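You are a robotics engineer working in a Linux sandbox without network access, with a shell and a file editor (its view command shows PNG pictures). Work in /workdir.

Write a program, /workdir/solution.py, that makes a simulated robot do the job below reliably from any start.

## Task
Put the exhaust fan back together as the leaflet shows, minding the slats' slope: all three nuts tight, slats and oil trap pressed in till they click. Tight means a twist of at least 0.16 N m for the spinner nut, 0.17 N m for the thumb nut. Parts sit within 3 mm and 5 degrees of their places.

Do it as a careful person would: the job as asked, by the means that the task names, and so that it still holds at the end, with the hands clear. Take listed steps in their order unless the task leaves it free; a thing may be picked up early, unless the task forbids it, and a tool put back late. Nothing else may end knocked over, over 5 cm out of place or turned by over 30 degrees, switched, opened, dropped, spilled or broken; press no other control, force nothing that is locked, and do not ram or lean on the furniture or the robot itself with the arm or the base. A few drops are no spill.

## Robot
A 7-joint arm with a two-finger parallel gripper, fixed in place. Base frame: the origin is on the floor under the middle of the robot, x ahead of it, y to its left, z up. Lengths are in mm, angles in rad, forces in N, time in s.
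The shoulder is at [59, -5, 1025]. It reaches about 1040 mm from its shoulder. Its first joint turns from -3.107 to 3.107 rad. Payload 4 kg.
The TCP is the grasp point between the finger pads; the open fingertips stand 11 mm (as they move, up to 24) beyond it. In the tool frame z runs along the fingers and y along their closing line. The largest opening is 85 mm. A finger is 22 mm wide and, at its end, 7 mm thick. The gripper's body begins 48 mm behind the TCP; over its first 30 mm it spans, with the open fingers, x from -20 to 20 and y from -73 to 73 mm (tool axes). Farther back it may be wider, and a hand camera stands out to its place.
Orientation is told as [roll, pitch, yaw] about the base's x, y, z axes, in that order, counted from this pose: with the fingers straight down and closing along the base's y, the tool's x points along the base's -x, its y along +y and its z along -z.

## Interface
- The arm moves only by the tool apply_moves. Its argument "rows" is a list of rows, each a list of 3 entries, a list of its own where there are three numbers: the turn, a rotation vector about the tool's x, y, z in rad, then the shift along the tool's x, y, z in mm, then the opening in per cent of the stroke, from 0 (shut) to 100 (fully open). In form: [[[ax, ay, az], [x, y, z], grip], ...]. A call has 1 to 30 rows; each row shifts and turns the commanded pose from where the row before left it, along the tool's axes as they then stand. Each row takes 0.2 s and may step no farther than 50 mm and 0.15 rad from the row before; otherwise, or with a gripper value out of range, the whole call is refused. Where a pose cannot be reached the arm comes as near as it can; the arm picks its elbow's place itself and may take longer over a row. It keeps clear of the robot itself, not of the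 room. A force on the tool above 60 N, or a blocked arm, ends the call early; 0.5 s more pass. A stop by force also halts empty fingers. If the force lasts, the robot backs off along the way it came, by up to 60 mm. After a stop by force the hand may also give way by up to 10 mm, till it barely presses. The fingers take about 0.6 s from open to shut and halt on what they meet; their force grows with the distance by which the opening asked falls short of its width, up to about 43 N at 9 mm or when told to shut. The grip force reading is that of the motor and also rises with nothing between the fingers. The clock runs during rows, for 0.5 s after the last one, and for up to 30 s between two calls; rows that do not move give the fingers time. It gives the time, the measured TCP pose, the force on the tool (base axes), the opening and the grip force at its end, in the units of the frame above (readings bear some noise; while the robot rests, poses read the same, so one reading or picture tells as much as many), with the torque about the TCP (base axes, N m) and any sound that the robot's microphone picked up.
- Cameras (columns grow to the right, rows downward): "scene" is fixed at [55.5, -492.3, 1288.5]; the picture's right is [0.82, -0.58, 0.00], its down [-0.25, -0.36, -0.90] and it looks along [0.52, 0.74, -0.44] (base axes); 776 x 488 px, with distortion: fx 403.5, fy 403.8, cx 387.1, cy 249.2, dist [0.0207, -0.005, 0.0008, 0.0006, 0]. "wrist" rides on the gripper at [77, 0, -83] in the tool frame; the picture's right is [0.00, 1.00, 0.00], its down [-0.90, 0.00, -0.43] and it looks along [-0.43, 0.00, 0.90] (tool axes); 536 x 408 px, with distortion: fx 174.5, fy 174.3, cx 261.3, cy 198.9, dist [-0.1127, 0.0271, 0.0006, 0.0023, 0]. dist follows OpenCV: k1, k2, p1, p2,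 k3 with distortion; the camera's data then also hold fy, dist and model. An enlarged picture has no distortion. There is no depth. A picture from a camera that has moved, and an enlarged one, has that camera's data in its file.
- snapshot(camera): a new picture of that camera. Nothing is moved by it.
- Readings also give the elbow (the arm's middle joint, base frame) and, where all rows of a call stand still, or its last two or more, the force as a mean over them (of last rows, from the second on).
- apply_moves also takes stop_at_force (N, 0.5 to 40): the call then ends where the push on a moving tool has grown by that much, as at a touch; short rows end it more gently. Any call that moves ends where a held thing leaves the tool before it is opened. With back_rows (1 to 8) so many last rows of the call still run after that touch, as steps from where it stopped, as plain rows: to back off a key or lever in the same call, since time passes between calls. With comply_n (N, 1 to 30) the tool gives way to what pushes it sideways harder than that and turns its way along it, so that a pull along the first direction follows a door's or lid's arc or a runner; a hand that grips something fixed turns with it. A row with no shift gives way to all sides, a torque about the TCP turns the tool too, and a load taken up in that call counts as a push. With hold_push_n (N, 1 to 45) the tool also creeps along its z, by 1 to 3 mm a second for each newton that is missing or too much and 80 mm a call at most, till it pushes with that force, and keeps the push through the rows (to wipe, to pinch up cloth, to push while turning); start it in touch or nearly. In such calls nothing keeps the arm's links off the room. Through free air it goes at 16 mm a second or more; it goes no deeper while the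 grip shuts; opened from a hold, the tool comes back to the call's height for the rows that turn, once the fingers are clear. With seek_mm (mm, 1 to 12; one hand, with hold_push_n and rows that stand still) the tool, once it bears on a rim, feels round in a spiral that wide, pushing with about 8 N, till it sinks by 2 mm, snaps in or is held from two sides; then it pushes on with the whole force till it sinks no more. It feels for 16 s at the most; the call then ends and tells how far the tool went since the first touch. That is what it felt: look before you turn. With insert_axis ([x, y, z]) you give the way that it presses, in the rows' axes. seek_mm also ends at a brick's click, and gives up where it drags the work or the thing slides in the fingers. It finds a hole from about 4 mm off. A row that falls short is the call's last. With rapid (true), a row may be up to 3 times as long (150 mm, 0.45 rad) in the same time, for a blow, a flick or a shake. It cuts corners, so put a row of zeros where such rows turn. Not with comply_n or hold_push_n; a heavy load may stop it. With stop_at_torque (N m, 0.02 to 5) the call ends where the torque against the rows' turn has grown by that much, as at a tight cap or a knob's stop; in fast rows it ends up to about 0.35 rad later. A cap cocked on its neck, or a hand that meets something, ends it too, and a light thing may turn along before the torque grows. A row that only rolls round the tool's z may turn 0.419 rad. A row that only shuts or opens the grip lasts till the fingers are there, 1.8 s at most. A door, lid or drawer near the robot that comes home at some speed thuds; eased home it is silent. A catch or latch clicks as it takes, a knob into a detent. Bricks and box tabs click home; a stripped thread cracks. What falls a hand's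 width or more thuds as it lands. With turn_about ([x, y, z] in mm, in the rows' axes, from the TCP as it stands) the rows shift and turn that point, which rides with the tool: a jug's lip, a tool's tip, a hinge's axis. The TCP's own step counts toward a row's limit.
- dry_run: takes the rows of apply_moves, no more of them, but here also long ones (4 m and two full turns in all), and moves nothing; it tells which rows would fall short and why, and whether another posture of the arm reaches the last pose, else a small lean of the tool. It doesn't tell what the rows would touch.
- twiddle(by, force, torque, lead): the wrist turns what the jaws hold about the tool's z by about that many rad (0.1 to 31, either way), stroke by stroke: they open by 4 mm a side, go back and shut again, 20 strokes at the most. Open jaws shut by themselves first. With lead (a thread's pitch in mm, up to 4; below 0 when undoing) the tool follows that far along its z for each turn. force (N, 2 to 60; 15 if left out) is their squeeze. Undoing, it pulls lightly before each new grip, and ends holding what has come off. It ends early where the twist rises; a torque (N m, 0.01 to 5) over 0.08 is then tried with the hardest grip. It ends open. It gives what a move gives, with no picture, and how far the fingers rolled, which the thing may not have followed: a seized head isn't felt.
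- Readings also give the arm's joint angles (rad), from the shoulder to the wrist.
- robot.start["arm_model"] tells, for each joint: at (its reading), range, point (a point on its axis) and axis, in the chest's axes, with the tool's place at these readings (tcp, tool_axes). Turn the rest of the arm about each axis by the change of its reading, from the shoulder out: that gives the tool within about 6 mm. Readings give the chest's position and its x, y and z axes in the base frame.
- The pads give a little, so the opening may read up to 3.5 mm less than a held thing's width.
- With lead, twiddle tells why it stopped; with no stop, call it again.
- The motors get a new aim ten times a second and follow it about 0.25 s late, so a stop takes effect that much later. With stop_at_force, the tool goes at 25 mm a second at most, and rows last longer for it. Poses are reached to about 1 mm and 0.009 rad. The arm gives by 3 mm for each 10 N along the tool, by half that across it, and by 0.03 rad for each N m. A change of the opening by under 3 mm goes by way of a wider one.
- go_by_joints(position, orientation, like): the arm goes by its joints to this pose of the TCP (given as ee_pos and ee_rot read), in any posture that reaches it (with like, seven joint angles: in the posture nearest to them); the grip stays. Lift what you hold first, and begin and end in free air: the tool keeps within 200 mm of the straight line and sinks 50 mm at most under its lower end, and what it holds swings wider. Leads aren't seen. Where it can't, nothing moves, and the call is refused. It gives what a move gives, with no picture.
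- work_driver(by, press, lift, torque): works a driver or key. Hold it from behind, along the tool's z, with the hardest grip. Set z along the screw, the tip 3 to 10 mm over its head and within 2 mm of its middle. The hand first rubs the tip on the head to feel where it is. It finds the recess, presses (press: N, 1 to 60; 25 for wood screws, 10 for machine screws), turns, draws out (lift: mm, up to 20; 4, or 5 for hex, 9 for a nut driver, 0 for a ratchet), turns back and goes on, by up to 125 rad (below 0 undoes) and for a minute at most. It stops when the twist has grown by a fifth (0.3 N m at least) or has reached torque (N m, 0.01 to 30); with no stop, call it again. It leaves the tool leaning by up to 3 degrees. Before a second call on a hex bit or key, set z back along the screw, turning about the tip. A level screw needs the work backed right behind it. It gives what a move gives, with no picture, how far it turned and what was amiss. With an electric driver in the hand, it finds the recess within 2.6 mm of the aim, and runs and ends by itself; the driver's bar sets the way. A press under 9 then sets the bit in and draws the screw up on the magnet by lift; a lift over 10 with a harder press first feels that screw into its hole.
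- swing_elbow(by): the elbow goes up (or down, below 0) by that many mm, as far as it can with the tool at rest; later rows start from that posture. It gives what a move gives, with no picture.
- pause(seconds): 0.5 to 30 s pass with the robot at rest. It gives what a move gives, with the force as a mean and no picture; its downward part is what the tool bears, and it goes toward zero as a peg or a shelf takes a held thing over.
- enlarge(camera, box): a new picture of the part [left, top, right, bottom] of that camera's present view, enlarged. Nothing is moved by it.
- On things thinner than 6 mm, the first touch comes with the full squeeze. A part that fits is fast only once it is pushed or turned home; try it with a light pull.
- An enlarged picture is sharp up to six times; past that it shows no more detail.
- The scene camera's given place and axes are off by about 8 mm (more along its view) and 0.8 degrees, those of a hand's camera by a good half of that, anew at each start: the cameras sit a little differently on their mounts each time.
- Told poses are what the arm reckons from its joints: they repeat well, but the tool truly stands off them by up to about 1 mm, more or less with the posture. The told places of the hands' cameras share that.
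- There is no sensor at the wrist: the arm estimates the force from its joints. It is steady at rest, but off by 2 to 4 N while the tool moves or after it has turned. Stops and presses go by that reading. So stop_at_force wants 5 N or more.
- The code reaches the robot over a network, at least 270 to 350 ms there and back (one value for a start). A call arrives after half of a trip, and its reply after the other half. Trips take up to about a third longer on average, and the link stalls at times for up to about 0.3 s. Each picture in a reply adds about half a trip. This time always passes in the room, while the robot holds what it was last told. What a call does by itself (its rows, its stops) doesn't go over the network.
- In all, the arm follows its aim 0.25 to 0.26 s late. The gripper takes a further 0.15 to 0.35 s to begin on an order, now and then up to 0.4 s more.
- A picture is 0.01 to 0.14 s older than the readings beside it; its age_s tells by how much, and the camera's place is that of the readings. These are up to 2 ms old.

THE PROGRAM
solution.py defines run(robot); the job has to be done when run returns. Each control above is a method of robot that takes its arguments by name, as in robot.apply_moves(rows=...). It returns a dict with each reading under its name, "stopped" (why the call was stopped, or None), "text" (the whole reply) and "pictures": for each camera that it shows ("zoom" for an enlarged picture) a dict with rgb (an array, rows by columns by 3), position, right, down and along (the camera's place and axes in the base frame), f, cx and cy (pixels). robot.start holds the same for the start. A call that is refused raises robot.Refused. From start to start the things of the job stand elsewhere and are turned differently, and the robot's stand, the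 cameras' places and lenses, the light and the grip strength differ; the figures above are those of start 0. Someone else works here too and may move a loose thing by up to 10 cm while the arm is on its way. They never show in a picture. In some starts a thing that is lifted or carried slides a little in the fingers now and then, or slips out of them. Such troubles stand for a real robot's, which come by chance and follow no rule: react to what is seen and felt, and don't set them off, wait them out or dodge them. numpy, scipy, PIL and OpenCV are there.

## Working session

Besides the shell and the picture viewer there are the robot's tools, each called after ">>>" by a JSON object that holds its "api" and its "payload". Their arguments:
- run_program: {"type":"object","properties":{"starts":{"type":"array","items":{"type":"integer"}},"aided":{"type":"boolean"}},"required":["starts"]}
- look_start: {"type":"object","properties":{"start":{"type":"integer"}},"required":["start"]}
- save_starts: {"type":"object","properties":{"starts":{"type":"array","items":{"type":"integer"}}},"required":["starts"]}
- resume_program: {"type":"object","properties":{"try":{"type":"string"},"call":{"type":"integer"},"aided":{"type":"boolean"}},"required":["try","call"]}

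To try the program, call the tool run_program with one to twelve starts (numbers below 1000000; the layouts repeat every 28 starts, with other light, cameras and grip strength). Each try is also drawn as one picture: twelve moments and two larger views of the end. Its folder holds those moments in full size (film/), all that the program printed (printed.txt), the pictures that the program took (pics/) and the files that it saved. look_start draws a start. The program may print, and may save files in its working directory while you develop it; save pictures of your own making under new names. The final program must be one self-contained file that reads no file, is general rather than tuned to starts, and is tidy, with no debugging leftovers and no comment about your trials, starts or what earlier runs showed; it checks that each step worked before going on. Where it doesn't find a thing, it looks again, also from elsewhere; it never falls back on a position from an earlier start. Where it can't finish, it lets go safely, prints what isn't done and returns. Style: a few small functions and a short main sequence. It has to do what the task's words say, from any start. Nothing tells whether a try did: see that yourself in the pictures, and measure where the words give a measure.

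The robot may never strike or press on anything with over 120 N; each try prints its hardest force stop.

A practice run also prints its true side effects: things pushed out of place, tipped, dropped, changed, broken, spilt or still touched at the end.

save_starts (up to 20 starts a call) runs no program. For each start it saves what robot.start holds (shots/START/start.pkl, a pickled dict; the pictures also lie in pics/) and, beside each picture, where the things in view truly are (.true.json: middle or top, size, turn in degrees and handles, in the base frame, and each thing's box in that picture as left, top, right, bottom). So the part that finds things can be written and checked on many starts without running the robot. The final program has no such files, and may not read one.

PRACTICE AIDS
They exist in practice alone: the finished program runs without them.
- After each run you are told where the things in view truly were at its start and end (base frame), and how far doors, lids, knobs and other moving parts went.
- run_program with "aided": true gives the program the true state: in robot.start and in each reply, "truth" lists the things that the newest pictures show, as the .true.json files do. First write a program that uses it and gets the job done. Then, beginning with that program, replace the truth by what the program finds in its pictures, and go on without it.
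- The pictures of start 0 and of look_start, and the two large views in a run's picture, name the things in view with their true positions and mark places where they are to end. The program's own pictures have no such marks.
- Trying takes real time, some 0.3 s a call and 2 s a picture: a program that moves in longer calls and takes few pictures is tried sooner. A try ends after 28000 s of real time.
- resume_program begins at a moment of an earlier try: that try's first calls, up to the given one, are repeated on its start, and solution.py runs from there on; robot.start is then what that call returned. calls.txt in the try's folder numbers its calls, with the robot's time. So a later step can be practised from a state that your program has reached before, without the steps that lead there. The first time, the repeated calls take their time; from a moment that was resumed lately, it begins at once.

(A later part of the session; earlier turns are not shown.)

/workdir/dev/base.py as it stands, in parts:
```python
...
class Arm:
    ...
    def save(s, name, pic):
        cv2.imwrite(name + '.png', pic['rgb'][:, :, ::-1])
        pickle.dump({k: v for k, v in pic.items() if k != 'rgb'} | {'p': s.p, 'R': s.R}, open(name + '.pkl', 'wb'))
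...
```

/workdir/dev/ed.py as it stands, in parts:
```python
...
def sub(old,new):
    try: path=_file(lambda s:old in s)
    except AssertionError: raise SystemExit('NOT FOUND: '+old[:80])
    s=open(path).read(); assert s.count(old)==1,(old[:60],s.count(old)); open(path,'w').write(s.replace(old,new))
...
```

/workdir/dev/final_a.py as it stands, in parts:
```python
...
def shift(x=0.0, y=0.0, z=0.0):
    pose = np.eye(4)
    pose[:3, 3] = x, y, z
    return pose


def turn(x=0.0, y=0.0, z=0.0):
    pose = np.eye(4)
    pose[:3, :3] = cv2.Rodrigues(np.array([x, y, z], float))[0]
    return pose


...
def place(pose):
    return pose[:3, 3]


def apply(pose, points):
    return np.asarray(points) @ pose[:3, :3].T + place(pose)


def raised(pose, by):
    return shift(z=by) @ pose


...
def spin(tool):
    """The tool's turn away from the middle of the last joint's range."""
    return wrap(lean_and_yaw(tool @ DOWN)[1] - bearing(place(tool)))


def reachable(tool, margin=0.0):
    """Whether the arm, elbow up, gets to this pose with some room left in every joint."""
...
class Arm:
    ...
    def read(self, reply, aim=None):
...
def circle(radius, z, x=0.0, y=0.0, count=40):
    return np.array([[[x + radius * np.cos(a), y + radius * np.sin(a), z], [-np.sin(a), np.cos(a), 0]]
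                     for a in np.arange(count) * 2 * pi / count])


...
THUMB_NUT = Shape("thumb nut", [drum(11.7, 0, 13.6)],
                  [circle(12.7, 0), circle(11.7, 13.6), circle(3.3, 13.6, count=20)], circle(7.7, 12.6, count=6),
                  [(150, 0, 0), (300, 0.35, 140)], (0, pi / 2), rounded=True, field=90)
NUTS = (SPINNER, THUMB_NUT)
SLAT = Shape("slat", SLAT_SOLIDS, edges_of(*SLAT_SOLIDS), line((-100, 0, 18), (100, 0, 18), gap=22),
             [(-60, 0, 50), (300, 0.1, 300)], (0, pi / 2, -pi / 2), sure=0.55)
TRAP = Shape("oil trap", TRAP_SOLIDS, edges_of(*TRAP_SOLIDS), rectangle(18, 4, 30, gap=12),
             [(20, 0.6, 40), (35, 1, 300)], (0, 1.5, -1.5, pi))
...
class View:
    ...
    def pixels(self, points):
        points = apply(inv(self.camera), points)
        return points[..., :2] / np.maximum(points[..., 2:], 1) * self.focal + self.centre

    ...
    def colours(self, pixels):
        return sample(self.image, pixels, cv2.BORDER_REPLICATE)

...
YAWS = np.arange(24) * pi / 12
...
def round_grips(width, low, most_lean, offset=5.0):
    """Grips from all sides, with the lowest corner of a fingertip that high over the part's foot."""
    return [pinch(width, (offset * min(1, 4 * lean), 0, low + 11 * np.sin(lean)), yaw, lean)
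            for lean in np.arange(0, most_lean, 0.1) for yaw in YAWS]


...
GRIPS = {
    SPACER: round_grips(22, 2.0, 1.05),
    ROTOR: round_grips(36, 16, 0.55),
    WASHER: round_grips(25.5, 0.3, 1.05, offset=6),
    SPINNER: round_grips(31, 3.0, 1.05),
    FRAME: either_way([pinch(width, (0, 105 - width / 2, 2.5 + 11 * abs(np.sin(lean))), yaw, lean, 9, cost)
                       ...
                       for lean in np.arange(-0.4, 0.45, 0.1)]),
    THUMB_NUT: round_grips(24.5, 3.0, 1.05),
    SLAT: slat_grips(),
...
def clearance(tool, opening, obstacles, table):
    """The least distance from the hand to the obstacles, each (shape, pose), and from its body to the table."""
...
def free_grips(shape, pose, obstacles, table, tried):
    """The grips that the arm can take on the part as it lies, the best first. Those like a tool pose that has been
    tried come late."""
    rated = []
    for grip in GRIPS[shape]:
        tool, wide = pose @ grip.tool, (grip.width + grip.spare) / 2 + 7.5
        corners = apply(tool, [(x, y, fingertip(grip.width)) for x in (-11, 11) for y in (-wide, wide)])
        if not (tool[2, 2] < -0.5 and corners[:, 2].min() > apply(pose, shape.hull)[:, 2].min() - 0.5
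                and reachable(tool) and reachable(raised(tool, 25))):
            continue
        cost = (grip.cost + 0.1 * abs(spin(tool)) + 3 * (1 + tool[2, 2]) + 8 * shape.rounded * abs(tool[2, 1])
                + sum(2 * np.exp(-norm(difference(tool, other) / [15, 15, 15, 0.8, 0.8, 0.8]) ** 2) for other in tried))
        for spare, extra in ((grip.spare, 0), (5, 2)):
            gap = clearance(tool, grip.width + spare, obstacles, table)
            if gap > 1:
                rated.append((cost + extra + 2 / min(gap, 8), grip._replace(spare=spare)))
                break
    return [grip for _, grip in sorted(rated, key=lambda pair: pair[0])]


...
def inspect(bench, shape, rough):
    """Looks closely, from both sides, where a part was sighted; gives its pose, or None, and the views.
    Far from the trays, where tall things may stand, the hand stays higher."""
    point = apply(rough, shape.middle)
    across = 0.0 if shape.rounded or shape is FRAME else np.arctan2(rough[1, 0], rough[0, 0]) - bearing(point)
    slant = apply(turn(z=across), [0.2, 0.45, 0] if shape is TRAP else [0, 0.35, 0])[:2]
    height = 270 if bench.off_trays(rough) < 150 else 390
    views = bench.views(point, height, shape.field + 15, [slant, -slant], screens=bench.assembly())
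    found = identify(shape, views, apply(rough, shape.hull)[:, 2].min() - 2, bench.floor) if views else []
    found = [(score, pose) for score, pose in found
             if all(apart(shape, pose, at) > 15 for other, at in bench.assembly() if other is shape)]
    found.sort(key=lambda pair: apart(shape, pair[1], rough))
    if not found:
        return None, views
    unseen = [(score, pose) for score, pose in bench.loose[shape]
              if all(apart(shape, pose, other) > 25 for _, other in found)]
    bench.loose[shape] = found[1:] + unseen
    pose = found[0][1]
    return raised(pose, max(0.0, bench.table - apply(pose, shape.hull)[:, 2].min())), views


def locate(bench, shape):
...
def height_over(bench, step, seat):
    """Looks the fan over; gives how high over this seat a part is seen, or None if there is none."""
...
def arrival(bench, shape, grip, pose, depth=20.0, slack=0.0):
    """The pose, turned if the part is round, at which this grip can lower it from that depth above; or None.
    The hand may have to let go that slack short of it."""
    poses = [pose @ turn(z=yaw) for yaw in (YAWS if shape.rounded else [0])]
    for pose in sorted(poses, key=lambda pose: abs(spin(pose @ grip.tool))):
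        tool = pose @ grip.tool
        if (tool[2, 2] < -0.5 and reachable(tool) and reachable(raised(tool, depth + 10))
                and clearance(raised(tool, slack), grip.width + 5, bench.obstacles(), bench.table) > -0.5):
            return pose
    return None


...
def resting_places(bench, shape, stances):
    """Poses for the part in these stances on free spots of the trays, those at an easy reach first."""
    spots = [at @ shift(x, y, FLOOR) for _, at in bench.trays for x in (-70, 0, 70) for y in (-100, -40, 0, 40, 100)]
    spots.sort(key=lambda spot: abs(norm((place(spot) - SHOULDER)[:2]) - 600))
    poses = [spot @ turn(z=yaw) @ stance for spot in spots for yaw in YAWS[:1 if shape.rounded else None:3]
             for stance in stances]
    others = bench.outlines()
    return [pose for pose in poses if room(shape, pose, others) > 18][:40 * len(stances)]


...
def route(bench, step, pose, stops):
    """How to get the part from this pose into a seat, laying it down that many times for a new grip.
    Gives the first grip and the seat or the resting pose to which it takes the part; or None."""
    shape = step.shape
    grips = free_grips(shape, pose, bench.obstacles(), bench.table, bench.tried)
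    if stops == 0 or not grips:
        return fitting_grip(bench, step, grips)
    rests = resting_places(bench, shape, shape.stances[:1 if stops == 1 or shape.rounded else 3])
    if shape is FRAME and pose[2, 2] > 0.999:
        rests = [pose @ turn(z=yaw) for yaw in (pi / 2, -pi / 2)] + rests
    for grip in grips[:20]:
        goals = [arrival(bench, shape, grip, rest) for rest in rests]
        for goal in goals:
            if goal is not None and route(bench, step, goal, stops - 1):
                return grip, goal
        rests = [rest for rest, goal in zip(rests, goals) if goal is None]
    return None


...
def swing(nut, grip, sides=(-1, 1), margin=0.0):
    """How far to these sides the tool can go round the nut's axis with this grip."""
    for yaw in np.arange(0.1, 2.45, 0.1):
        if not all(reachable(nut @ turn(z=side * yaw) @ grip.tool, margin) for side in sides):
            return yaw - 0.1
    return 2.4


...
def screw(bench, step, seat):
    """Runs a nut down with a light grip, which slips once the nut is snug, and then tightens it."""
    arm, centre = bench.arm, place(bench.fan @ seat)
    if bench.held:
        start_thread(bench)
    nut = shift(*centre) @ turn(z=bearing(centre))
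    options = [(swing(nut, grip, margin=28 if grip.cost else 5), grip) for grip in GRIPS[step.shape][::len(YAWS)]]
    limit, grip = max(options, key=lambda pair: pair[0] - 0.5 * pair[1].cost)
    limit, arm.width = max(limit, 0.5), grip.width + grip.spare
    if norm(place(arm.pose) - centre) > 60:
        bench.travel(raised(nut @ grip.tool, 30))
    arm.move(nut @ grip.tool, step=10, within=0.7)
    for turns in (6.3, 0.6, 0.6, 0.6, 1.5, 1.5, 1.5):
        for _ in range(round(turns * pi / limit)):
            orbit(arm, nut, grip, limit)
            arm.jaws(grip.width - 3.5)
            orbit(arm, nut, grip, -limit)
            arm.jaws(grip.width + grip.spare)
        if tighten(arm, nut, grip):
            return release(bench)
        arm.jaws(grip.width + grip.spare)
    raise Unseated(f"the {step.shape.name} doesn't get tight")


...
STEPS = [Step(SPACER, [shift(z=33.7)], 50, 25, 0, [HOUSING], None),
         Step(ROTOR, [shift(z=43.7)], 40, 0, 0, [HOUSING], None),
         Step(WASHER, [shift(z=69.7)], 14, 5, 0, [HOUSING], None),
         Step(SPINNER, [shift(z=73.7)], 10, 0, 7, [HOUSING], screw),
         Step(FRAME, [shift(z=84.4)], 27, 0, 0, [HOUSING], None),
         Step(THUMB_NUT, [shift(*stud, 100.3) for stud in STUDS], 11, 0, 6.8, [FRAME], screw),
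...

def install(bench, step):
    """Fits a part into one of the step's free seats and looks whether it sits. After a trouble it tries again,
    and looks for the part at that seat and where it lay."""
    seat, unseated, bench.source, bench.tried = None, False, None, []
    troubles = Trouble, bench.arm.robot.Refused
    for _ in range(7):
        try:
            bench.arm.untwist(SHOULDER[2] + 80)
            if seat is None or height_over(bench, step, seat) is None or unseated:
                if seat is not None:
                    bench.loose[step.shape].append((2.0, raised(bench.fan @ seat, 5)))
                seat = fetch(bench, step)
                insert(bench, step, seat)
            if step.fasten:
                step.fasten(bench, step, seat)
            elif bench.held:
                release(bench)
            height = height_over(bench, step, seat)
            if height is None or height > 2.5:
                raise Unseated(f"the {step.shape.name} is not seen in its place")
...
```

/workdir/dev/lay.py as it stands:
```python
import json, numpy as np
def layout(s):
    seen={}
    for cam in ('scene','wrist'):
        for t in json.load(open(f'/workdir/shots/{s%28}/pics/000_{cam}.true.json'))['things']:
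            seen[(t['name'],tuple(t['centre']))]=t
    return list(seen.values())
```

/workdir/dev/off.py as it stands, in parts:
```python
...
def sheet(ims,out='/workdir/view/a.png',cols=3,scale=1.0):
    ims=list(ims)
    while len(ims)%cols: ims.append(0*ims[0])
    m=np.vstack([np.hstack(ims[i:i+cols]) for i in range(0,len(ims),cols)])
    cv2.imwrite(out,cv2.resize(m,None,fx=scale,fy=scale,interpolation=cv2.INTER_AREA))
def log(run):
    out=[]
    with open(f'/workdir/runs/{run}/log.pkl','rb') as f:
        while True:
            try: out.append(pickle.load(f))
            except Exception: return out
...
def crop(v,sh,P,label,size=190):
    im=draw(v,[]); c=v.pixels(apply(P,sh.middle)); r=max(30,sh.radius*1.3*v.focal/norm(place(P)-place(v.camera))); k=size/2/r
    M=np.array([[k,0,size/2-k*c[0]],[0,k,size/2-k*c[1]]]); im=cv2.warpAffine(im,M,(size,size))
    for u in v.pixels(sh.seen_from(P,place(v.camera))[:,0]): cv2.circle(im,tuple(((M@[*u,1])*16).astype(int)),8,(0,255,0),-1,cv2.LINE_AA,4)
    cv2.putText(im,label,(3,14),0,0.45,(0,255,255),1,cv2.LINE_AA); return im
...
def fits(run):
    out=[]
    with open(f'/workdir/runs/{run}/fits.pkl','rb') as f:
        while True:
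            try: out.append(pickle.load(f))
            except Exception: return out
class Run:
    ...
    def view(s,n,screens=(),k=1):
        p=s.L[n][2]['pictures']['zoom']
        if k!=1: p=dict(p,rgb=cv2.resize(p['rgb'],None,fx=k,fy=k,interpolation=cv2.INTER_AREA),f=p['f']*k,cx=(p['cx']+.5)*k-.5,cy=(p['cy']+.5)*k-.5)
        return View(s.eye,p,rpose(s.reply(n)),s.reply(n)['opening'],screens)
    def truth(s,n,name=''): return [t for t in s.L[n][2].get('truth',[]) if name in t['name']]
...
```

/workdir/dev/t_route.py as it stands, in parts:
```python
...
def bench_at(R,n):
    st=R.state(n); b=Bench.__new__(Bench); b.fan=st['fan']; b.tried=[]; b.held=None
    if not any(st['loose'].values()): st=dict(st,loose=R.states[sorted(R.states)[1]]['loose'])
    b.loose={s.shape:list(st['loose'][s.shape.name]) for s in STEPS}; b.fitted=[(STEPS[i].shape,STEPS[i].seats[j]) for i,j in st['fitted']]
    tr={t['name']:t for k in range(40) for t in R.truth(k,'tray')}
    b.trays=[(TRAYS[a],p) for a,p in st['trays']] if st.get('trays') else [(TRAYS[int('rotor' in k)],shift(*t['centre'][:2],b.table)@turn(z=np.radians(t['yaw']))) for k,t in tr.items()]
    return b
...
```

View /workdir/view/sheet.png

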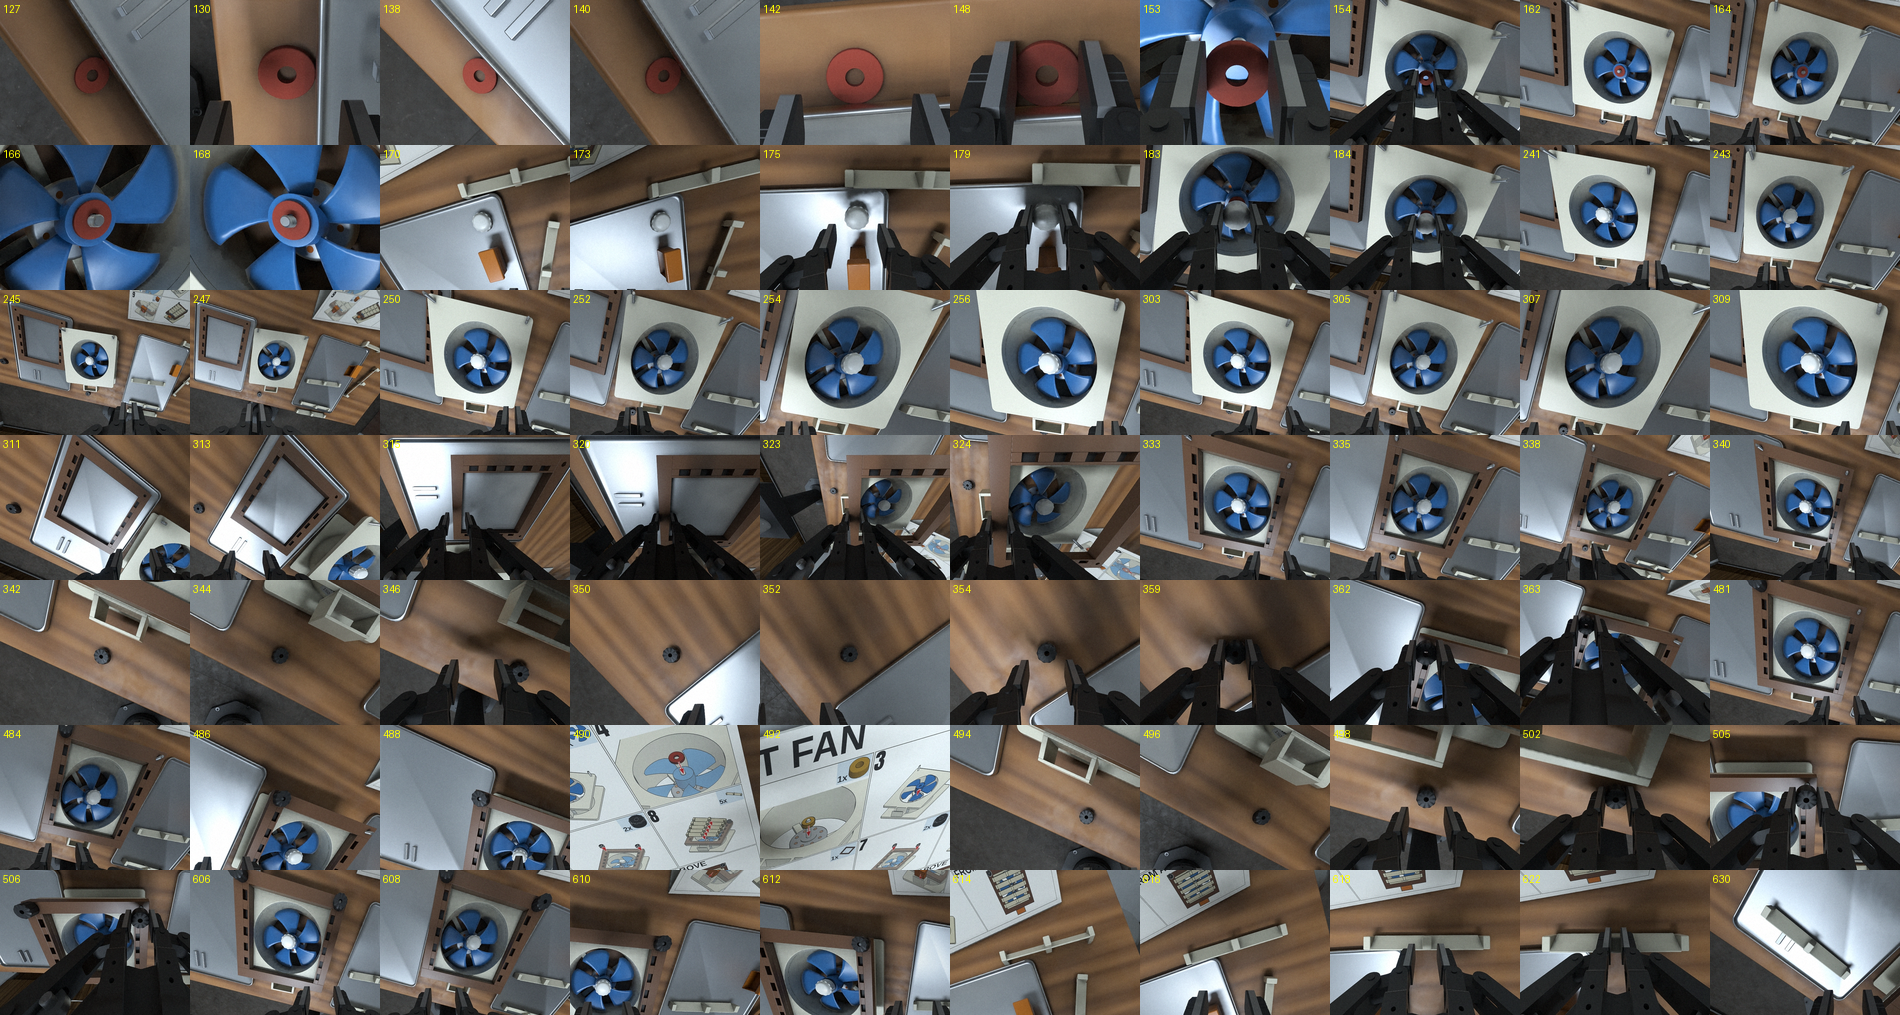

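```bash
cd /workdir; awk '{if($1>150 && $1<275) printf "%s:%.1f%s ", $1, $2-p, ($4=="enlarge"?"E":""); p=$2}' runs/030_start212/calls.txt; echo; cat > dev/sheet.py <<'E'
import sys
from PIL import Image, ImageDraw
items=[]
for a in sys.argv[1:]:
    if 'start' in a: run=a
    else: items.append((run,int(a)))
cols=3 if len(items)<7 else 4 if len(items)<13 else 6; W=1590//cols; H=W*408//536
S=Image.new('RGB',(W*cols,H*((len(items)+cols-1)//cols)))
for k,(run,n) in enumerate(items):
    i=Image.open(f'/workdir/runs/{run}/pics/{n:03d}_zoom.png').convert('RGB').resize((W,H),Image.LANCZOS); ImageDraw.Draw(i).text((4,4),f'{run[9:]}:{n}',fill=(255,255,0)); S.paste(i,(W*(k%cols),H*(k//cols)))
S.save('/workdir/view/sheet.png')
E
python3 dev/sheet.py 030_start213 74 82 86 91 030_start218 125 137 143 030_start219 130 136 144 146 148 160 166 399 406 411 030_start216 745 749 756 758 768 772 776
```

```text
151:0.3E 152:2.3 153:5.5 154:0.3E 155:0.7E 156:2.0 157:1.4 158:1.5 159:2.8 160:4.4 161:6.9 162:1.4 163:2.2 164:1.4 165:4.1 166:1.4 167:1.5 168:3.4 169:1.9 170:5.3 171:2.0 172:5.4 173:1.8 174:5.3 175:1.9 176:5.3 177:1.8 178:5.4 179:1.6 180:5.3 181:1.8 182:5.4 183:1.8 184:5.4 185:1.8 186:5.3 187:1.8 188:5.3 189:1.9 190:5.3 191:2.0 192:5.5 193:1.8 194:5.3 195:1.8 196:5.4 197:1.8 198:5.3 199:1.8 200:3.6 201:2.1 202:1.6 203:2.0 204:1.6 205:2.7 206:0.3E 207:2.4 208:0.3E 209:3.3 210:0.4E 211:3.2 212:0.3E 213:4.8 214:0.3E 215:2.5 216:0.3E 217:1.7 218:0.3E 219:2.8 220:0.3E 221:3.1 222:1.8 223:3.5 224:1.9 225:5.3 226:2.7 227:5.4 228:1.8 229:5.4 230:2.2 231:5.5 232:1.8 233:5.5 234:1.8 235:5.5 236:1.8 237:5.4 238:1.9 239:5.3 240:1.8 241:5.4 242:1.8 243:5.4 244:1.8 245:5.4 246:1.9 247:5.3 248:1.9 249:5.4 250:1.8 251:5.4 252:1.8 253:5.4 254:1.8 255:3.6 256:2.0 257:1.6 258:1.7 259:1.6 260:1.8 261:2.2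 262:2.3 263:0.3E 264:2.4 265:0.3E 266:1.7 267:0.3E 268:2.8 269:0.4E 270:3.3 271:0.3E 272:2.8 273:0.3E 274:5.6 
```

View /workdir/view/sheet.png

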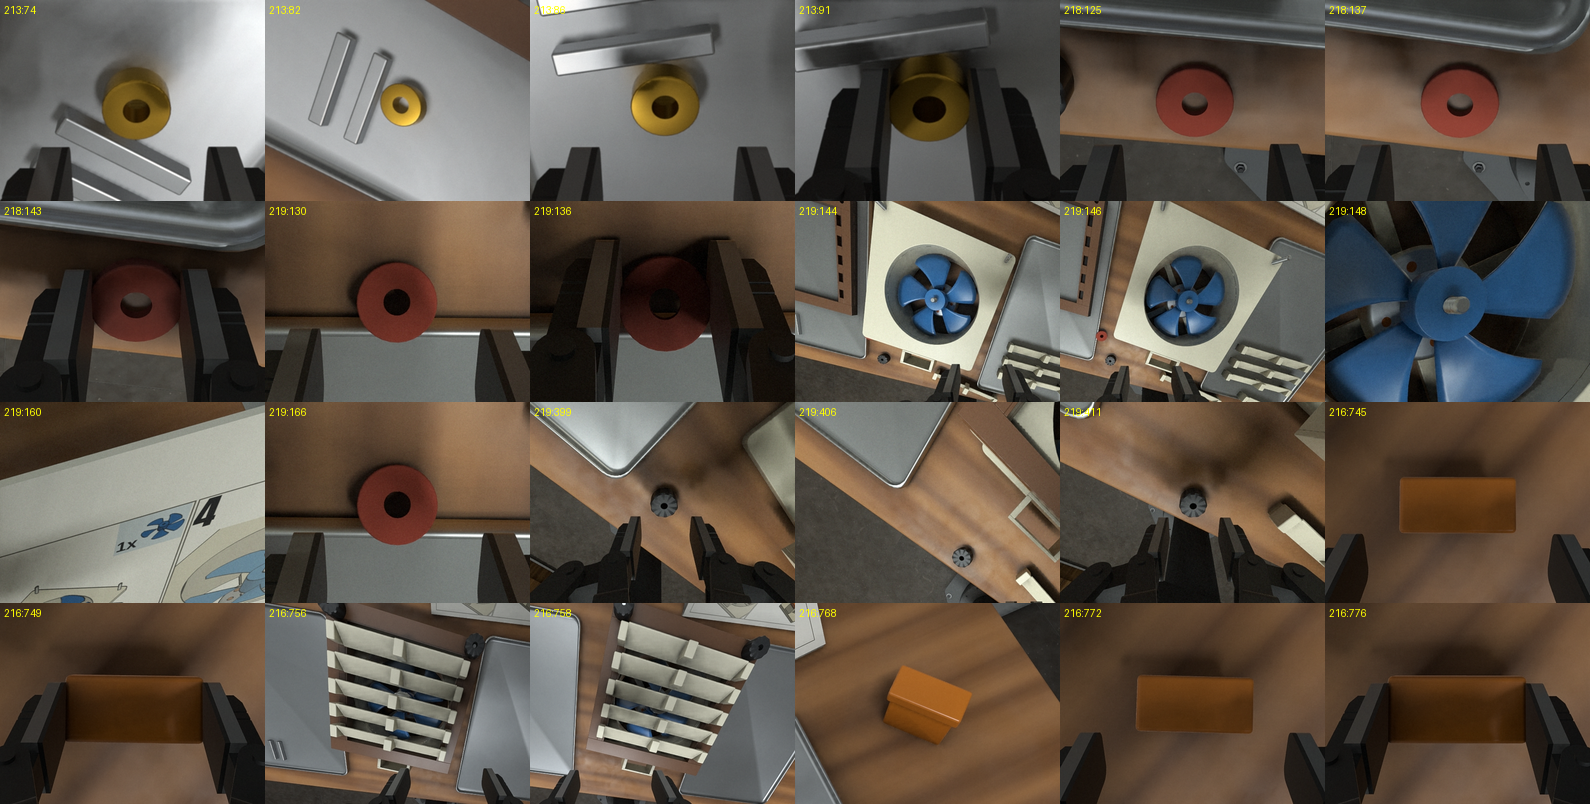

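```bash
cd /workdir; cp dev/final_a.py solution.py; ls src dev; cat dev/ed.py; sed -n 60,100p dev/off.py; python3 - <<'E'
from PIL import Image
import numpy as np
it=[('030_start222',296,278,274),('030_start222',298,238,273),('030_start222',301,271,207),('030_start222',305,270,205),('030_start219',399,272,205),('030_start219',406,337,313),('030_start219',411,268,205),('030_start219',415,268,205)]
S=Image.new('RGB',(1200,600))
for k,(r,n,u,v) in enumerate(it):
    i=Image.open(f'/workdir/runs/{r}/pics/{n:03d}_zoom.png').convert('RGB').crop((u-45,v-45,u+45,v+45)).resize((300,300),Image.BICUBIC)
    S.paste(Image.fromarray((255*(np.array(i)/255)**0.6).astype('uint8')),(300*(k%4),300*(k//4)))
S.save('/workdir/view/sheet.png')
E
```

```text
dev:
base.py
cal0.py
devlib.py
dims.py
e1.py
e2.py
e3.py
e4.py
e5.py
e6.py
e7.py
e8.py
ed.py
final_a.py
hand.py
handshape.py
idstat.py
lay.py
meas.py
meas2.py
mk.py
mk.sh
mont.py
off.py
ov.py
plan_map.py
scores.py
sheet.py
slides.py
spin.pkl
spin_data.py
strokes.py
t_id.py
t_plan.py
t_rim.py
t_route.py
t_scan.py
t_tray.py
tight.py
tr.sh
trace.py

src:
a_geom.py
b_arm.py
c_shapes.py
d_parts.py
e_eye.py
f_plan.py
g_job.py
import re,glob
def _file(test):
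    hits=[f for f in glob.glob('/workdir/src/*.py') if test(open(f).read())]; assert len(hits)==1,hits; return hits[0]
def sub(old,new):
    try: path=_file(lambda s:old in s)
    except AssertionError: raise SystemExit('NOT FOUND: '+old[:80])
    s=open(path).read(); assert s.count(old)==1,(old[:60],s.count(old)); open(path,'w').write(s.replace(old,new))
def fn(name,new):
    pat=r'^( *)def %s\('%name; path=_file(lambda s:re.search(pat,s,re.M)); s=open(path).read(); m=re.search(pat,s,re.M)
    rest=s[m.start():].split('\n'); k=1
    while k<len(rest) and (rest[k].strip()=='' or rest[k].startswith(m.group(1)+' ')): k+=1
    while rest[k-1].strip()=='': k-=1
    open(path,'w').write(s[:m.start()]+new.strip('\n')+'\n'+'\n'.join(rest[k:]))
            try: out.append(pickle.load(f))
            except Exception: return out
class Run:
    def __init__(s,run):
        s.name=run; s.L=log(run); s.F=fits(run); s.eye=E0()
        f=sorted(glob.glob(f'/workdir/runs/{run}/state*.pkl'),key=lambda f:int(f.split('state')[-1][:-4]))
        s.states={int(x.split('state')[-1][:-4]):pickle.load(open(x,'rb')) for x in f}
        if f: vars(s.eye).update(next(iter(s.states.values()))['eye'])
        else: s.eye.told=s.eye.mount=inv(rpose(s.L[0][2]))@camera_pose(s.L[0][2]['pictures']['wrist']); s.eye.white=np.array([1,1,.92])
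    def reply(s,n): return next(s.L[k][2] for k in range(n,-1,-1) if 'ee_pos' in s.L[k][2])
    def view(s,n,screens=(),k=1):
        p=s.L[n][2]['pictures']['zoom']
        if k!=1: p=dict(p,rgb=cv2.resize(p['rgb'],None,fx=k,fy=k,interpolation=cv2.INTER_AREA),f=p['f']*k,cx=(p['cx']+.5)*k-.5,cy=(p['cy']+.5)*k-.5)
        return View(s.eye,p,rpose(s.reply(n)),s.reply(n)['opening'],screens)
    def truth(s,n,name=''): return [t for t in s.L[n][2].get('truth',[]) if name in t['name']]
    def state(s,n): return s.states[max(k for k in s.states if k<=n)]
    def overlay(s,n,which=None,gain=1.0):
        v=s.view(n); c=[f for f in s.F if any(k==n for k,_ in f[5])]
        if not c or which=='none': return draw(v,[],f'{s.name} {n}',gain)
        f=max(c,key=lambda f:f[4][0]) if which is None else c[which]; v.tool=dict(f[5])[n]
        return draw(v,[(SH[f[2]],f[4][1])],f'{s.name} {n} {f[1][-1]} {f[4][0]:.2f}',gain)
```

View /workdir/view/sheet.png

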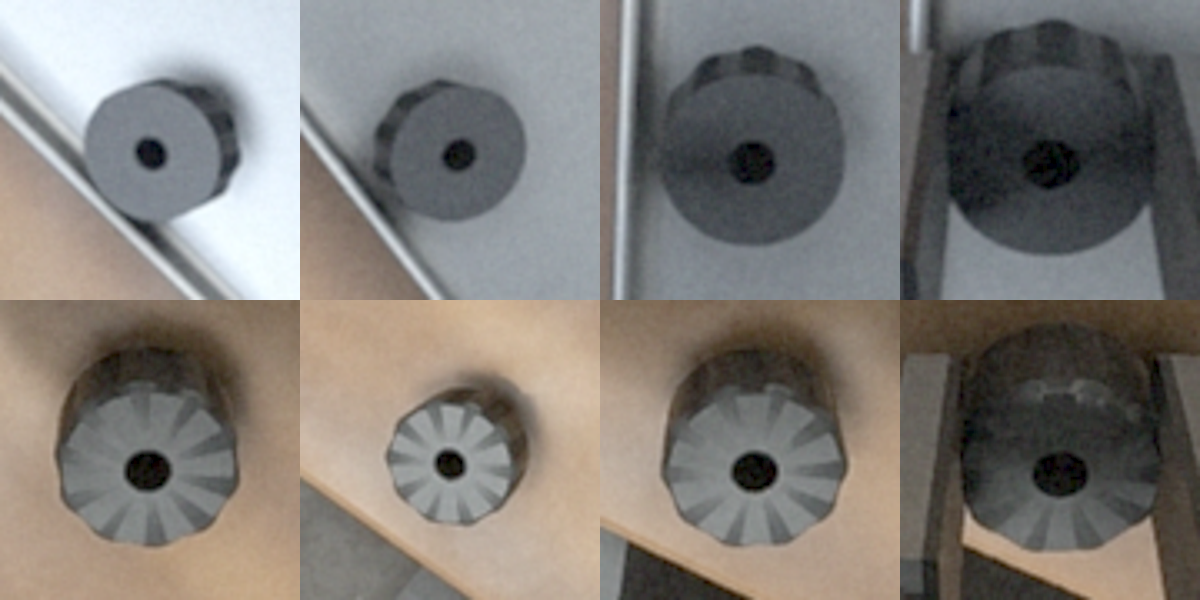

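```bash
cd /workdir; cat > dev/t_ribs.py <<'E'
exec(open('/workdir/dev/off.py').read())
import json
def ribs(pose,view):
    out=[]
    for r,z in ((6,13.6),(8,13.6),(10,13.4),(11.7,13)):
        ring=apply(pose,circle(r,z,count=80)[:,0])
        g=view.colours(view.pixels(ring)[None])[0].mean(axis=1)
        out.append(np.fft.rfft(np.log(g+5))/40)
    out=np.array(out); m=abs(out[:3].mean(0))
    return m[10], m[10]/np.r_[m[7:10],m[11:14]].mean()
if __name__=='__main__':
  for run in sorted(d.split('/')[-2] for d in glob.glob('/workdir/runs/0[23][15-9]_*/fits.pkl')):
    if int(run[:3])<25: continue
    try: R=Run(run)
    except Exception as e: continue
    for f in R.F:
        if f[2]=='thumb nut' and f[1][-1]=='pick' and len(f[5])==3:
            P=f[4][1]; t=[t['tilt'] for t in R.truth(f[5][0][0],'thumb') if norm(np.array(t['centre'])-place(P))<15]
            print(run,f[0],t,*['%.3f/%.1f'%ribs(P,R.view(n)) for n,_ in f[5]],flush=True)
E
timeout 550 python3 dev/t_ribs.py
```

```text
025_start10 232 [0] 0.094/3.4 0.020/0.8 0.013/0.6
025_start10 311 [0] 0.103/4.1 0.032/1.4 0.037/1.6
025_start11 232 [0] 0.060/3.1 0.023/1.2 0.114/7.5
025_start11 312 [0] 0.031/1.3 0.013/0.6 0.132/10.1
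025_start16 251 [0] 0.066/2.7 0.009/0.4 0.052/2.7
025_start16 384 [0] 0.047/1.9 0.028/1.7 0.029/2.6
025_start18 238 [0] 0.058/2.0 0.017/0.8 0.043/2.0
025_start18 388 [0] 0.063/2.2 0.014/0.6 0.026/1.0
025_start21 247 [0] 0.056/2.3 0.004/0.1 0.032/1.7
025_start21 323 [0] 0.065/3.0 0.018/1.0 0.114/9.8
025_start23 230 [0] 0.092/3.4 0.010/0.4 0.118/4.8
025_start23 306 [0] 0.082/2.9 0.021/0.9 0.110/4.4
025_start24 235 [0] 0.078/3.1 0.022/1.1 0.108/4.7
025_start24 311 [0] 0.076/3.0 0.065/2.8 0.028/1.3
025_start25 239 [0] 0.030/1.4 0.020/0.9 0.094/4.7
025_start25 273 [0] 0.024/1.2 0.012/0.6 0.012/0.7
025_start26 235 [0] 0.074/2.8 0.024/1.0 0.133/7.4
025_start26 351 [0] 0.075/2.7 0.019/0.8 0.124/5.0
025_start27 250 [0] 0.024/1.0 0.014/0.7 0.067/4.1
025_start27 396 [0] 0.029/1.3 0.012/0.5 0.040/1.9
025_start5 266 [0] 0.039/1.3 0.013/0.8 0.048/2.0
025_start5 369 [0] 0.036/1.3 0.015/0.9 0.010/1.6
025_start7 259 [0] 0.093/3.9 0.013/0.5 0.020/0.8
025_start7 380 [0] 0.071/2.6 0.018/0.7 0.074/2.6
029_start56 254 [0] 0.067/3.1 0.011/0.5 0.030/1.8
029_start56 393 [0] 0.037/1.5 0.021/1.1 0.110/6.7
029_start57 242 [0] 0.036/1.3 0.044/1.9 0.115/9.2
029_start57 363 [0] 0.045/1.7 0.063/2.7 0.129/9.9
029_start58 267 [0] 0.094/3.2 0.019/0.8 0.099/3.1
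029_start58 341 [0] 0.100/3.5 0.018/0.6 0.032/1.1
029_start58 352 [0] 0.074/2.7 0.028/1.0 0.026/1.1
029_start59 242 [0] 0.059/3.0 0.035/1.5 0.108/7.2
029_start59 322 [0] 0.020/2.0 0.024/1.8 0.063/1.7
029_start64 261 [0] 0.047/1.7 0.002/0.1 0.120/6.7
029_start64 380 [0] 0.062/2.3 0.010/0.5 0.114/6.1
029_start65 240 [0] 0.069/3.0 0.025/1.1 0.103/5.3
029_start65 344 [0] 0.058/2.7 0.007/0.2 0.046/2.3
029_start68 242 [0] 0.057/2.4 0.048/2.2 0.077/2.7
029_start68 355 [0] 0.059/2.9 0.046/2.2 0.120/10.7
029_start69 250 [0] 0.041/1.3 0.015/0.6 0.134/6.0
029_start69 331 [0] 0.046/1.4 0.010/0.4 0.094/3.6
029_start70 257 [0] 0.036/1.6 0.019/1.1 0.013/1.1
029_start70 409 [0] 0.037/1.8 0.012/0.5 0.012/0.3
029_start71 243 [0] 0.036/1.8 0.022/1.3 0.087/5.5
029_start71 355 [0] 0.043/2.2 0.007/0.4 0.018/1.6
029_start81 241 [0] 0.032/1.4 0.029/1.4 0.012/0.7
029_start81 383 [0] 0.032/1.4 0.016/0.9 0.054/3.1
031_start222 236 [0] 0.057/2.8 0.015/0.7 0.096/6.5
031_start222 345 [0] 0.058/2.8 0.010/0.4 0.097/4.6
```

```bash
cd /workdir; cp -r src /tmp/src_a; cat dev/t_route.py; (timeout 280 python3 dev/t_route.py $(ls runs | grep "^029") > /tmp/route_before.txt 2>&1); wc -l /tmp/route_before.txt; head -8 /tmp/route_before.txt | cut -c1-200; cat src/a_geom.py | head -40
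```

```text
"replans each pick of a run with true trays:  t_route.py run [run ...] [only=name]"
exec(open('/workdir/dev/off.py').read())
import re
only=[a[5:] for a in sys.argv[1:] if a.startswith('only=')]
def bench_at(R,n):
    st=R.state(n); b=Bench.__new__(Bench); b.fan=st['fan']; b.tried=[]; b.held=None
    if not any(st['loose'].values()): st=dict(st,loose=R.states[sorted(R.states)[1]]['loose'])
    b.loose={s.shape:list(st['loose'][s.shape.name]) for s in STEPS}; b.fitted=[(STEPS[i].shape,STEPS[i].seats[j]) for i,j in st['fitted']]
    tr={t['name']:t for k in range(40) for t in R.truth(k,'tray')}
    b.trays=[(TRAYS[a],p) for a,p in st['trays']] if st.get('trays') else [(TRAYS[int('rotor' in k)],shift(*t['centre'][:2],b.table)@turn(z=np.radians(t['yaw']))) for k,t in tr.items()]
    return b
if __name__=='__main__':
  for run in [a for a in sys.argv[1:] if '=' not in a]:
    R=Run(run); out=[]; seen=[]
    for m in re.finditer(r'^ *(\d+) .*< locate \[<(\S+) (\S+) (\S+) y(\S+) l(\S+)>',open(f'/workdir/runs/{run}/trace.txt').read(),re.M):
        n=int(m[1]); p=np.array(m.groups()[1:4],float)
        if any(norm(p-q)<3 for q in seen): continue
        seen.append(p); f=min((f for f in R.F if f[0]==n and f[1][-1]=='identify'),key=lambda f:norm((place(f[4][1])-p)*[1,1,.1])); sh=SH[f[2]]; P=f[4][1].copy(); P[2,3]=p[2]
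        if only and not any(o in sh.name for o in only): continue
        if sh is TRAP and abs(wrap(lean_and_yaw(P)[1]-np.radians(float(m[5]))))>1: P=P@turn(z=pi)
        if sh.rounded and P[2,2]<.999: P=P@turn(z=np.arctan2(P[2,1],P[2,0]))
        b=bench_at(R,n); step=[s for s in STEPS if s.shape is sh][0]; t0=time.process_time()
        b.loose[sh]=[x for x in b.loose[sh] if norm(apply(x[1],sh.middle)-apply(P,sh.middle))>25]
        for stops in range(3):
            if c:=route(b,step,P,stops): break
        dt=time.process_time()-t0
        out.append(f"{sh.name[:4]}{'^%.0f'%float(m[6]) if P[2,2]<.99 else ''} "+(f"{'T'*stops}{np.arccos(-c[0].tool[2,2]):.1f}/{c[0].width:.0f}{'n' if c[0].spare==5 else ''} g{min(9,clearance(P@c[0].tool,c[0].width+c[0].spare,b.obstacles(),b.table)):.0f}" if c else 'FAIL')+(f' {dt:.0f}s' if dt>4 else ''))
    print(run[9:],len(b.trays) if out else '',' | '.join(out),flush=True)
12 /tmp/route_before.txt
56 2 spac 0.1/22 g9 | roto 0.0/36 g9 | wash^19 0.3/26 g3 | spin 0.0/31 g5 | fram 0.0/22 g9 | thum 0.2/24 g9 | thum 0.0/24 g8 | slat 0.3/12 g9 | slat^10 0.3/12 g9 | slat 0.3/12 g9 | slat 0.1/12 g9 | sl
57 2 spac 0.0/22 g9 | roto 0.1/36 g9 | roto 0.5/36 g4 | wash 0.0/26 g9 | spin 0.6/31 g5 | fram 0.0/27 g6 | thum 0.2/24 g9 | thum 0.1/24 g9 | slat 0.3/12 g9 | slat 0.3/12 g9 | slat 0.3/12 g8 | slat 0.3
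58 2 spac 0.5/22 g9 | roto 0.0/36 g9 | wash 0.0/26 g8 | wash 0.0/26 g9 | spin 0.0/31 g8 | fram 0.1/27 g5 | thum 0.0/24 g9 | thum 0.0/24 g9 | thum 0.0/24 g8 | slat 0.0/20 g6 | slat 0.0/20 g4 | slat 0.0
59 2 spac 0.1/22 g9 | roto 0.0/36 g9 | wash^22 0.2/26 g3 | spin 0.4/31 g9 | fram 0.0/27 g6 | thum 0.0/24 g9 | thum 0.1/24 g3 | slat 0.3/12 g8 | slat 0.3/12 g9 | slat 0.3/12 g9 | slat T0.1/12 g9 | slat
60  
64 2 spac 0.0/22 g9 | roto 0.0/36 g9 | wash 0.0/26 g9 | spin 0.1/31 g9 | fram 0.0/22 g9 | thum 0.1/24 g9 | thum 0.1/24 g9 | slat 0.3/12 g8 | slat 0.3/12 g8 | slat 0.1/12 g9 | slat 0.3/12 g9 | slat^11 
65 2 spac 0.0/22 g8 | roto 0.0/36 g9 | wash 0.0/26 g9 | spin 0.1/31 g9 | fram 0.0/27 g5 | thum 0.1/24 g8 | thum 0.2/24 g8 | slat 0.1/12 g9 | slat 0.1/12 g9 | slat 0.3/12 g8 | slat 0.1/12 g9 | slat 0.1
68 2 spac 0.0/22 g9 | roto 0.0/36 g9 | wash^52 0.9/26 g2 | spin 0.0/31 g9 | fram 0.0/27 g5 | thum 0.1/24 g9 | thum 0.0/24 g9 | slat 0.1/12 g9 | slat 0.3/12 g8 | slat 0.3/12 g8 | slat 0.3/12 g9 | slat 
"""Puts the exhaust fan together in the order of its leaflet.

Poses are 4 x 4 matrices in the base frame; lengths are in mm, angles in rad.
"""
from collections import namedtuple
from contextlib import suppress
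from functools import cache, cached_property

import cv2
import numpy as np
from numpy import pi
from numpy.linalg import inv, norm
from scipy.spatial import KDTree
from scipy.spatial.transform import Rotation


class Trouble(Exception):
    """A step did not go as it should."""


class Unseated(Trouble):
    """A part lies on the fan, but not in its seat."""


class Lost(Exception):
    """A part is nowhere to be found."""


# ---------------------------------------------------------------- geometry

def shift(x=0.0, y=0.0, z=0.0):
    pose = np.eye(4)
    pose[:3, 3] = x, y, z
    return pose


def turn(x=0.0, y=0.0, z=0.0):
    pose = np.eye(4)
    pose[:3, :3] = cv2.Rodrigues(np.array([x, y, z], float))[0]
    return pose
```

```bash
cd /workdir; python3 - <<'E'
exec(open('dev/ed.py').read())
sub("""                  [circle(12.7, 0), circle(11.7, 13.6), circle(3.3, 13.6, count=20)], circle(7.7, 12.6, count=6),
                  [(150, 0, 0), (300, 0.35, 140)], (0, pi / 2), rounded=True, field=90)
""","""                  [circle(12.7, 0), circle(11.7, 13.6), *[circle(3.3, z, count=20) for z in (0, 13.6)]],
                  circle(7.7, 12.6, count=6), [(150, 0, 0), (300, 0.35, 140)], (0, pi / 2), rounded=True, field=90)
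TURNED_OVER = shift(*2 * THUMB_NUT.middle) @ turn(x=pi)
""")
sub("""    THUMB_NUT: round_grips(24.5, 3.0, 1.05),""","""    THUMB_NUT: [grip._replace(tool=side @ grip.tool) for side in (np.eye(4), TURNED_OVER)
                for grip in round_grips(24.5, 3.0, 1.05)],""")
sub("""                and reachable(tool) and reachable(raised(tool, 25))):
            continue""","""                and reachable(tool) and reachable(raised(tool, 25))
                and clearance(tool, grip.width, obstacles, table) > -0.5):
            continue""")
sub("""    pose = found[0][1]
""","""    pose = found[0][1]
    if shape is THUMB_NUT and pose[:3, 2] @ rough[:3, 2] < -0.5:
        pose = pose @ TURNED_OVER
""")
sub("""    Far from the trays, where tall things may stand, the hand stays higher.\"\"\"""","""    Far from the trays, where tall things may stand, the hand stays higher. A thumb nut's two faces look much alike,
    so it is taken to face as in the rough pose.\"\"\"""")
sub("""    poses = [spot @ turn(z=yaw) @ stance for spot in spots for yaw in YAWS[:1 if shape.rounded else None:3]
             for stance in stances]""","""    poses = [spot @ turn(z=yaw) @ stance for spot in spots for yaw in YAWS[::3] for stance in stances
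             if yaw == 0 or not shape.rounded or stance[2, 2] < 0.5]""")
sub("shape.stances[:1 if stops == 1 or shape.rounded else 3]","shape.stances[:3 if stops > 1 and shape in (THUMB_NUT, SLAT, TRAP) else 1]")
sub("""    for pose in sorted(poses, key=lambda pose: abs(spin(pose @ grip.tool))):""","""    for pose in sorted(poses, key=lambda pose: abs(spin(pose @ grip.tool)) + 8 * abs(pose[2] @ grip.tool[:, 1])):""")
sub("""    options = [(swing(nut, grip, margin=28 if grip.cost else 5), grip) for grip in GRIPS[step.shape][::len(YAWS)]]
""","""    options = [(swing(nut, grip, margin=28 if grip.cost else 5), grip)
               for grip in GRIPS[step.shape][::len(YAWS)] if grip.tool[2, 2] < 0]
""")
sub("""            if seat is None or height_over(bench, step, seat) is None or unseated:
                if seat is not None:
                    bench.loose[step.shape].append((2.0, raised(bench.fan @ seat, 5)))
                seat = fetch""","""            if seat is None or needs_refitting(bench, step, seat, unseated):
                seat = fetch""")
sub("""def install(bench, step):""",'''def needs_refitting(bench, step, seat, unseated):
    """Looks, after a trouble, whether the part has to be fetched again, and if so has it sought at the seat first.
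    A thumb nut that is right down on its stud and yet not tight is upside down."""
    height, pose = height_over(bench, step, seat), raised(bench.fan @ seat, 5)
    if height is not None and not unseated:
        return False
    inverted = step.shape is THUMB_NUT and height is not None and height < 2.5
    bench.loose[step.shape].append((2.0, pose @ TURNED_OVER if inverted else pose))
    return True


def install(bench, step):''')
E
(timeout 280 python3 dev/t_route.py $(ls runs | grep "^029") > /tmp/route_after.txt 2>&1); diff <(tr '|' '\n' < /tmp/route_before.txt) <(tr '|' '\n' < /tmp/route_after.txt)
cat > dev/t_flip.py <<'E'
import sys
exec(open('/workdir/dev/t_route.py').read().split("if __name__")[0])
for run in sys.argv[1:]:
    R=Run(run); ns=[n for n in sorted(R.states) if len(R.states[n]['fitted'])==5]
    if not ns: continue
    b=bench_at(R,ns[0]); step=STEPS[5]; out=[]
    for seat in step.seats:
        P=b.fan@seat@TURNED_OVER; t0=time.process_time()
        for k in range(4):
            for stops in range(3):
                if c:=route(b,step,P,stops): break
            if not c: out.append('FAIL'); break
            out.append(f"{stops}:{np.arccos(-c[0].tool[2,2]):.1f}(t{np.arccos(-(P@c[0].tool)[2,2]):.1f}"+(f">{np.arccos(-(c[1]@c[0].tool)[2,2]):.1f},{(c[1]@c[0].tool)[2,1]:.1f})" if stops else ')'))
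            if not stops: break
            P=c[1]; P=P@turn(z=np.arctan2(P[2,1],P[2,0]))
        out.append(f'{time.process_time()-t0:.0f}s |')
    print(run,place(b.fan),*out,flush=True)
E
timeout 280 python3 dev/t_flip.py $(ls runs | grep "^029") 031_start222
```

```text
117c117
<  thum T0.0/24 g9 4s 
---
>  thum T0.0/24 g9 6s 
029_start56 [680.28 166.84 740.26] FAIL 3s | FAIL 4s |
029_start57 [697.94 -34.06 741.07] FAIL 3s | FAIL 3s |
029_start58 [630.48 254.   739.99] FAIL 5s | FAIL 5s |
029_start59 [634.29  52.04 740.24] FAIL 4s | FAIL 4s |
029_start64 [683.21 122.44 740.44] FAIL 3s | FAIL 3s |
029_start65 [623.83 209.24 740.76] FAIL 3s | FAIL 4s |
029_start68 [671.45 107.08 740.11] FAIL 3s | FAIL 4s |
029_start69 [637.93  28.22 740.89] FAIL 4s | FAIL 4s |
029_start70 [734.24  73.8  740.85] FAIL 2s | FAIL 2s |
029_start71 [699.62 168.27 740.46] FAIL 2s | FAIL 3s |
029_start81 [711.62  96.49 740.64] FAIL 2s | FAIL 3s |
031_start222 [647.77 158.23 740.82] FAIL 3s | FAIL 4s |
```

```bash
cd /workdir; python3 - <<'E'
exec(open('dev/ed.py').read())
sub("""    return [grip for _, grip in sorted(rated, key=lambda pair: pair[0])]""","""    grips = {}
    for rank, (_, grip) in enumerate(sorted(rated, key=lambda pair: pair[0])):
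        grips.setdefault(round(grip.tool[2, 2], 4) if shape.rounded else rank, grip)
    return list(grips.values())""")
sub("""    tried come late.\"\"\"""","""    tried come late. A round part gets one for each lean.\"\"\"""")
E
timeout 280 python3 dev/t_flip.py $(ls runs | grep "^029") 031_start222; (timeout 280 python3 dev/t_route.py $(ls runs | grep "^029") > /tmp/route_after.txt 2>&1); diff <(tr '|' '\n' < /tmp/route_before.txt) <(tr '|' '\n' < /tmp/route_after.txt)
```

```text
029_start56 [680.28 166.84 740.26] 2:2.3(t0.8>0.8,-0.0) 0:1.0(t0.6) 4s | 2:2.3(t0.8>0.8,-0.0) 0:1.0(t0.6) 5s |
029_start57 [697.94 -34.06 741.07] 2:2.3(t0.8>0.8,-0.0) 0:1.0(t0.6) 4s | 2:2.3(t0.8>0.8,-0.0) 0:1.0(t0.6) 4s |
029_start58 [630.48 254.   739.99] 2:2.3(t0.8>0.8,0.3) 0:1.0(t0.6) 7s | 2:2.3(t0.8>0.8,0.3) 0:1.0(t0.6) 6s |
029_start59 [634.29  52.04 740.24] 2:2.3(t0.8>0.8,0.0) 0:1.0(t0.6) 6s | 2:2.3(t0.8>0.8,0.0) 0:1.0(t0.6) 6s |
029_start64 [683.21 122.44 740.44] 2:2.3(t0.8>0.8,0.0) 0:1.0(t0.6) 4s | 2:2.3(t0.8>0.8,0.0) 0:1.0(t0.6) 4s |
029_start65 [623.83 209.24 740.76] 2:2.3(t0.8>0.8,0.3) 0:1.0(t0.6) 5s | 2:2.3(t0.8>0.8,0.3) 0:1.0(t0.6) 6s |
029_start68 [671.45 107.08 740.11] 2:2.3(t0.8>0.8,-0.0) 0:0.9(t0.7) 4s | 2:2.3(t0.8>0.8,-0.0) 0:0.9(t0.7) 5s |
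029_start69 [637.93  28.22 740.89] 2:2.3(t0.8>0.8,-0.0) 0:1.0(t0.6) 5s | 2:2.3(t0.8>0.8,-0.0) 0:1.0(t0.6) 6s |
029_start70 [734.24  73.8  740.85] 2:2.3(t0.8>0.8,-0.0) 0:0.9(t0.7) 3s | 2:2.3(t0.8>0.8,-0.0) 0:0.9(t0.7) 3s |
029_start71 [699.62 168.27 740.46] 2:2.3(t0.8>0.8,-0.0) 0:1.0(t0.6) 3s | 2:2.3(t0.8>0.8,-0.0) 0:1.0(t0.6) 4s |
029_start81 [711.62  96.49 740.64] 2:2.3(t0.8>0.8,0.3) 0:1.0(t0.6) 3s | 2:2.3(t0.8>0.8,0.3) 0:1.0(t0.6) 4s |
031_start222 [647.77 158.23 740.82] 2:2.3(t0.8>0.8,0.0) 0:1.0(t0.6) 5s | 2:2.3(t0.8>0.8,0.0) 0:1.0(t0.6) 6s |
117c117
<  thum T0.0/24 g9 4s 
---
>  thum 0.3/24 g9 
132c132
<  thum 0.1/24 g9 
---
>  thum 0.3/24 g9 
```

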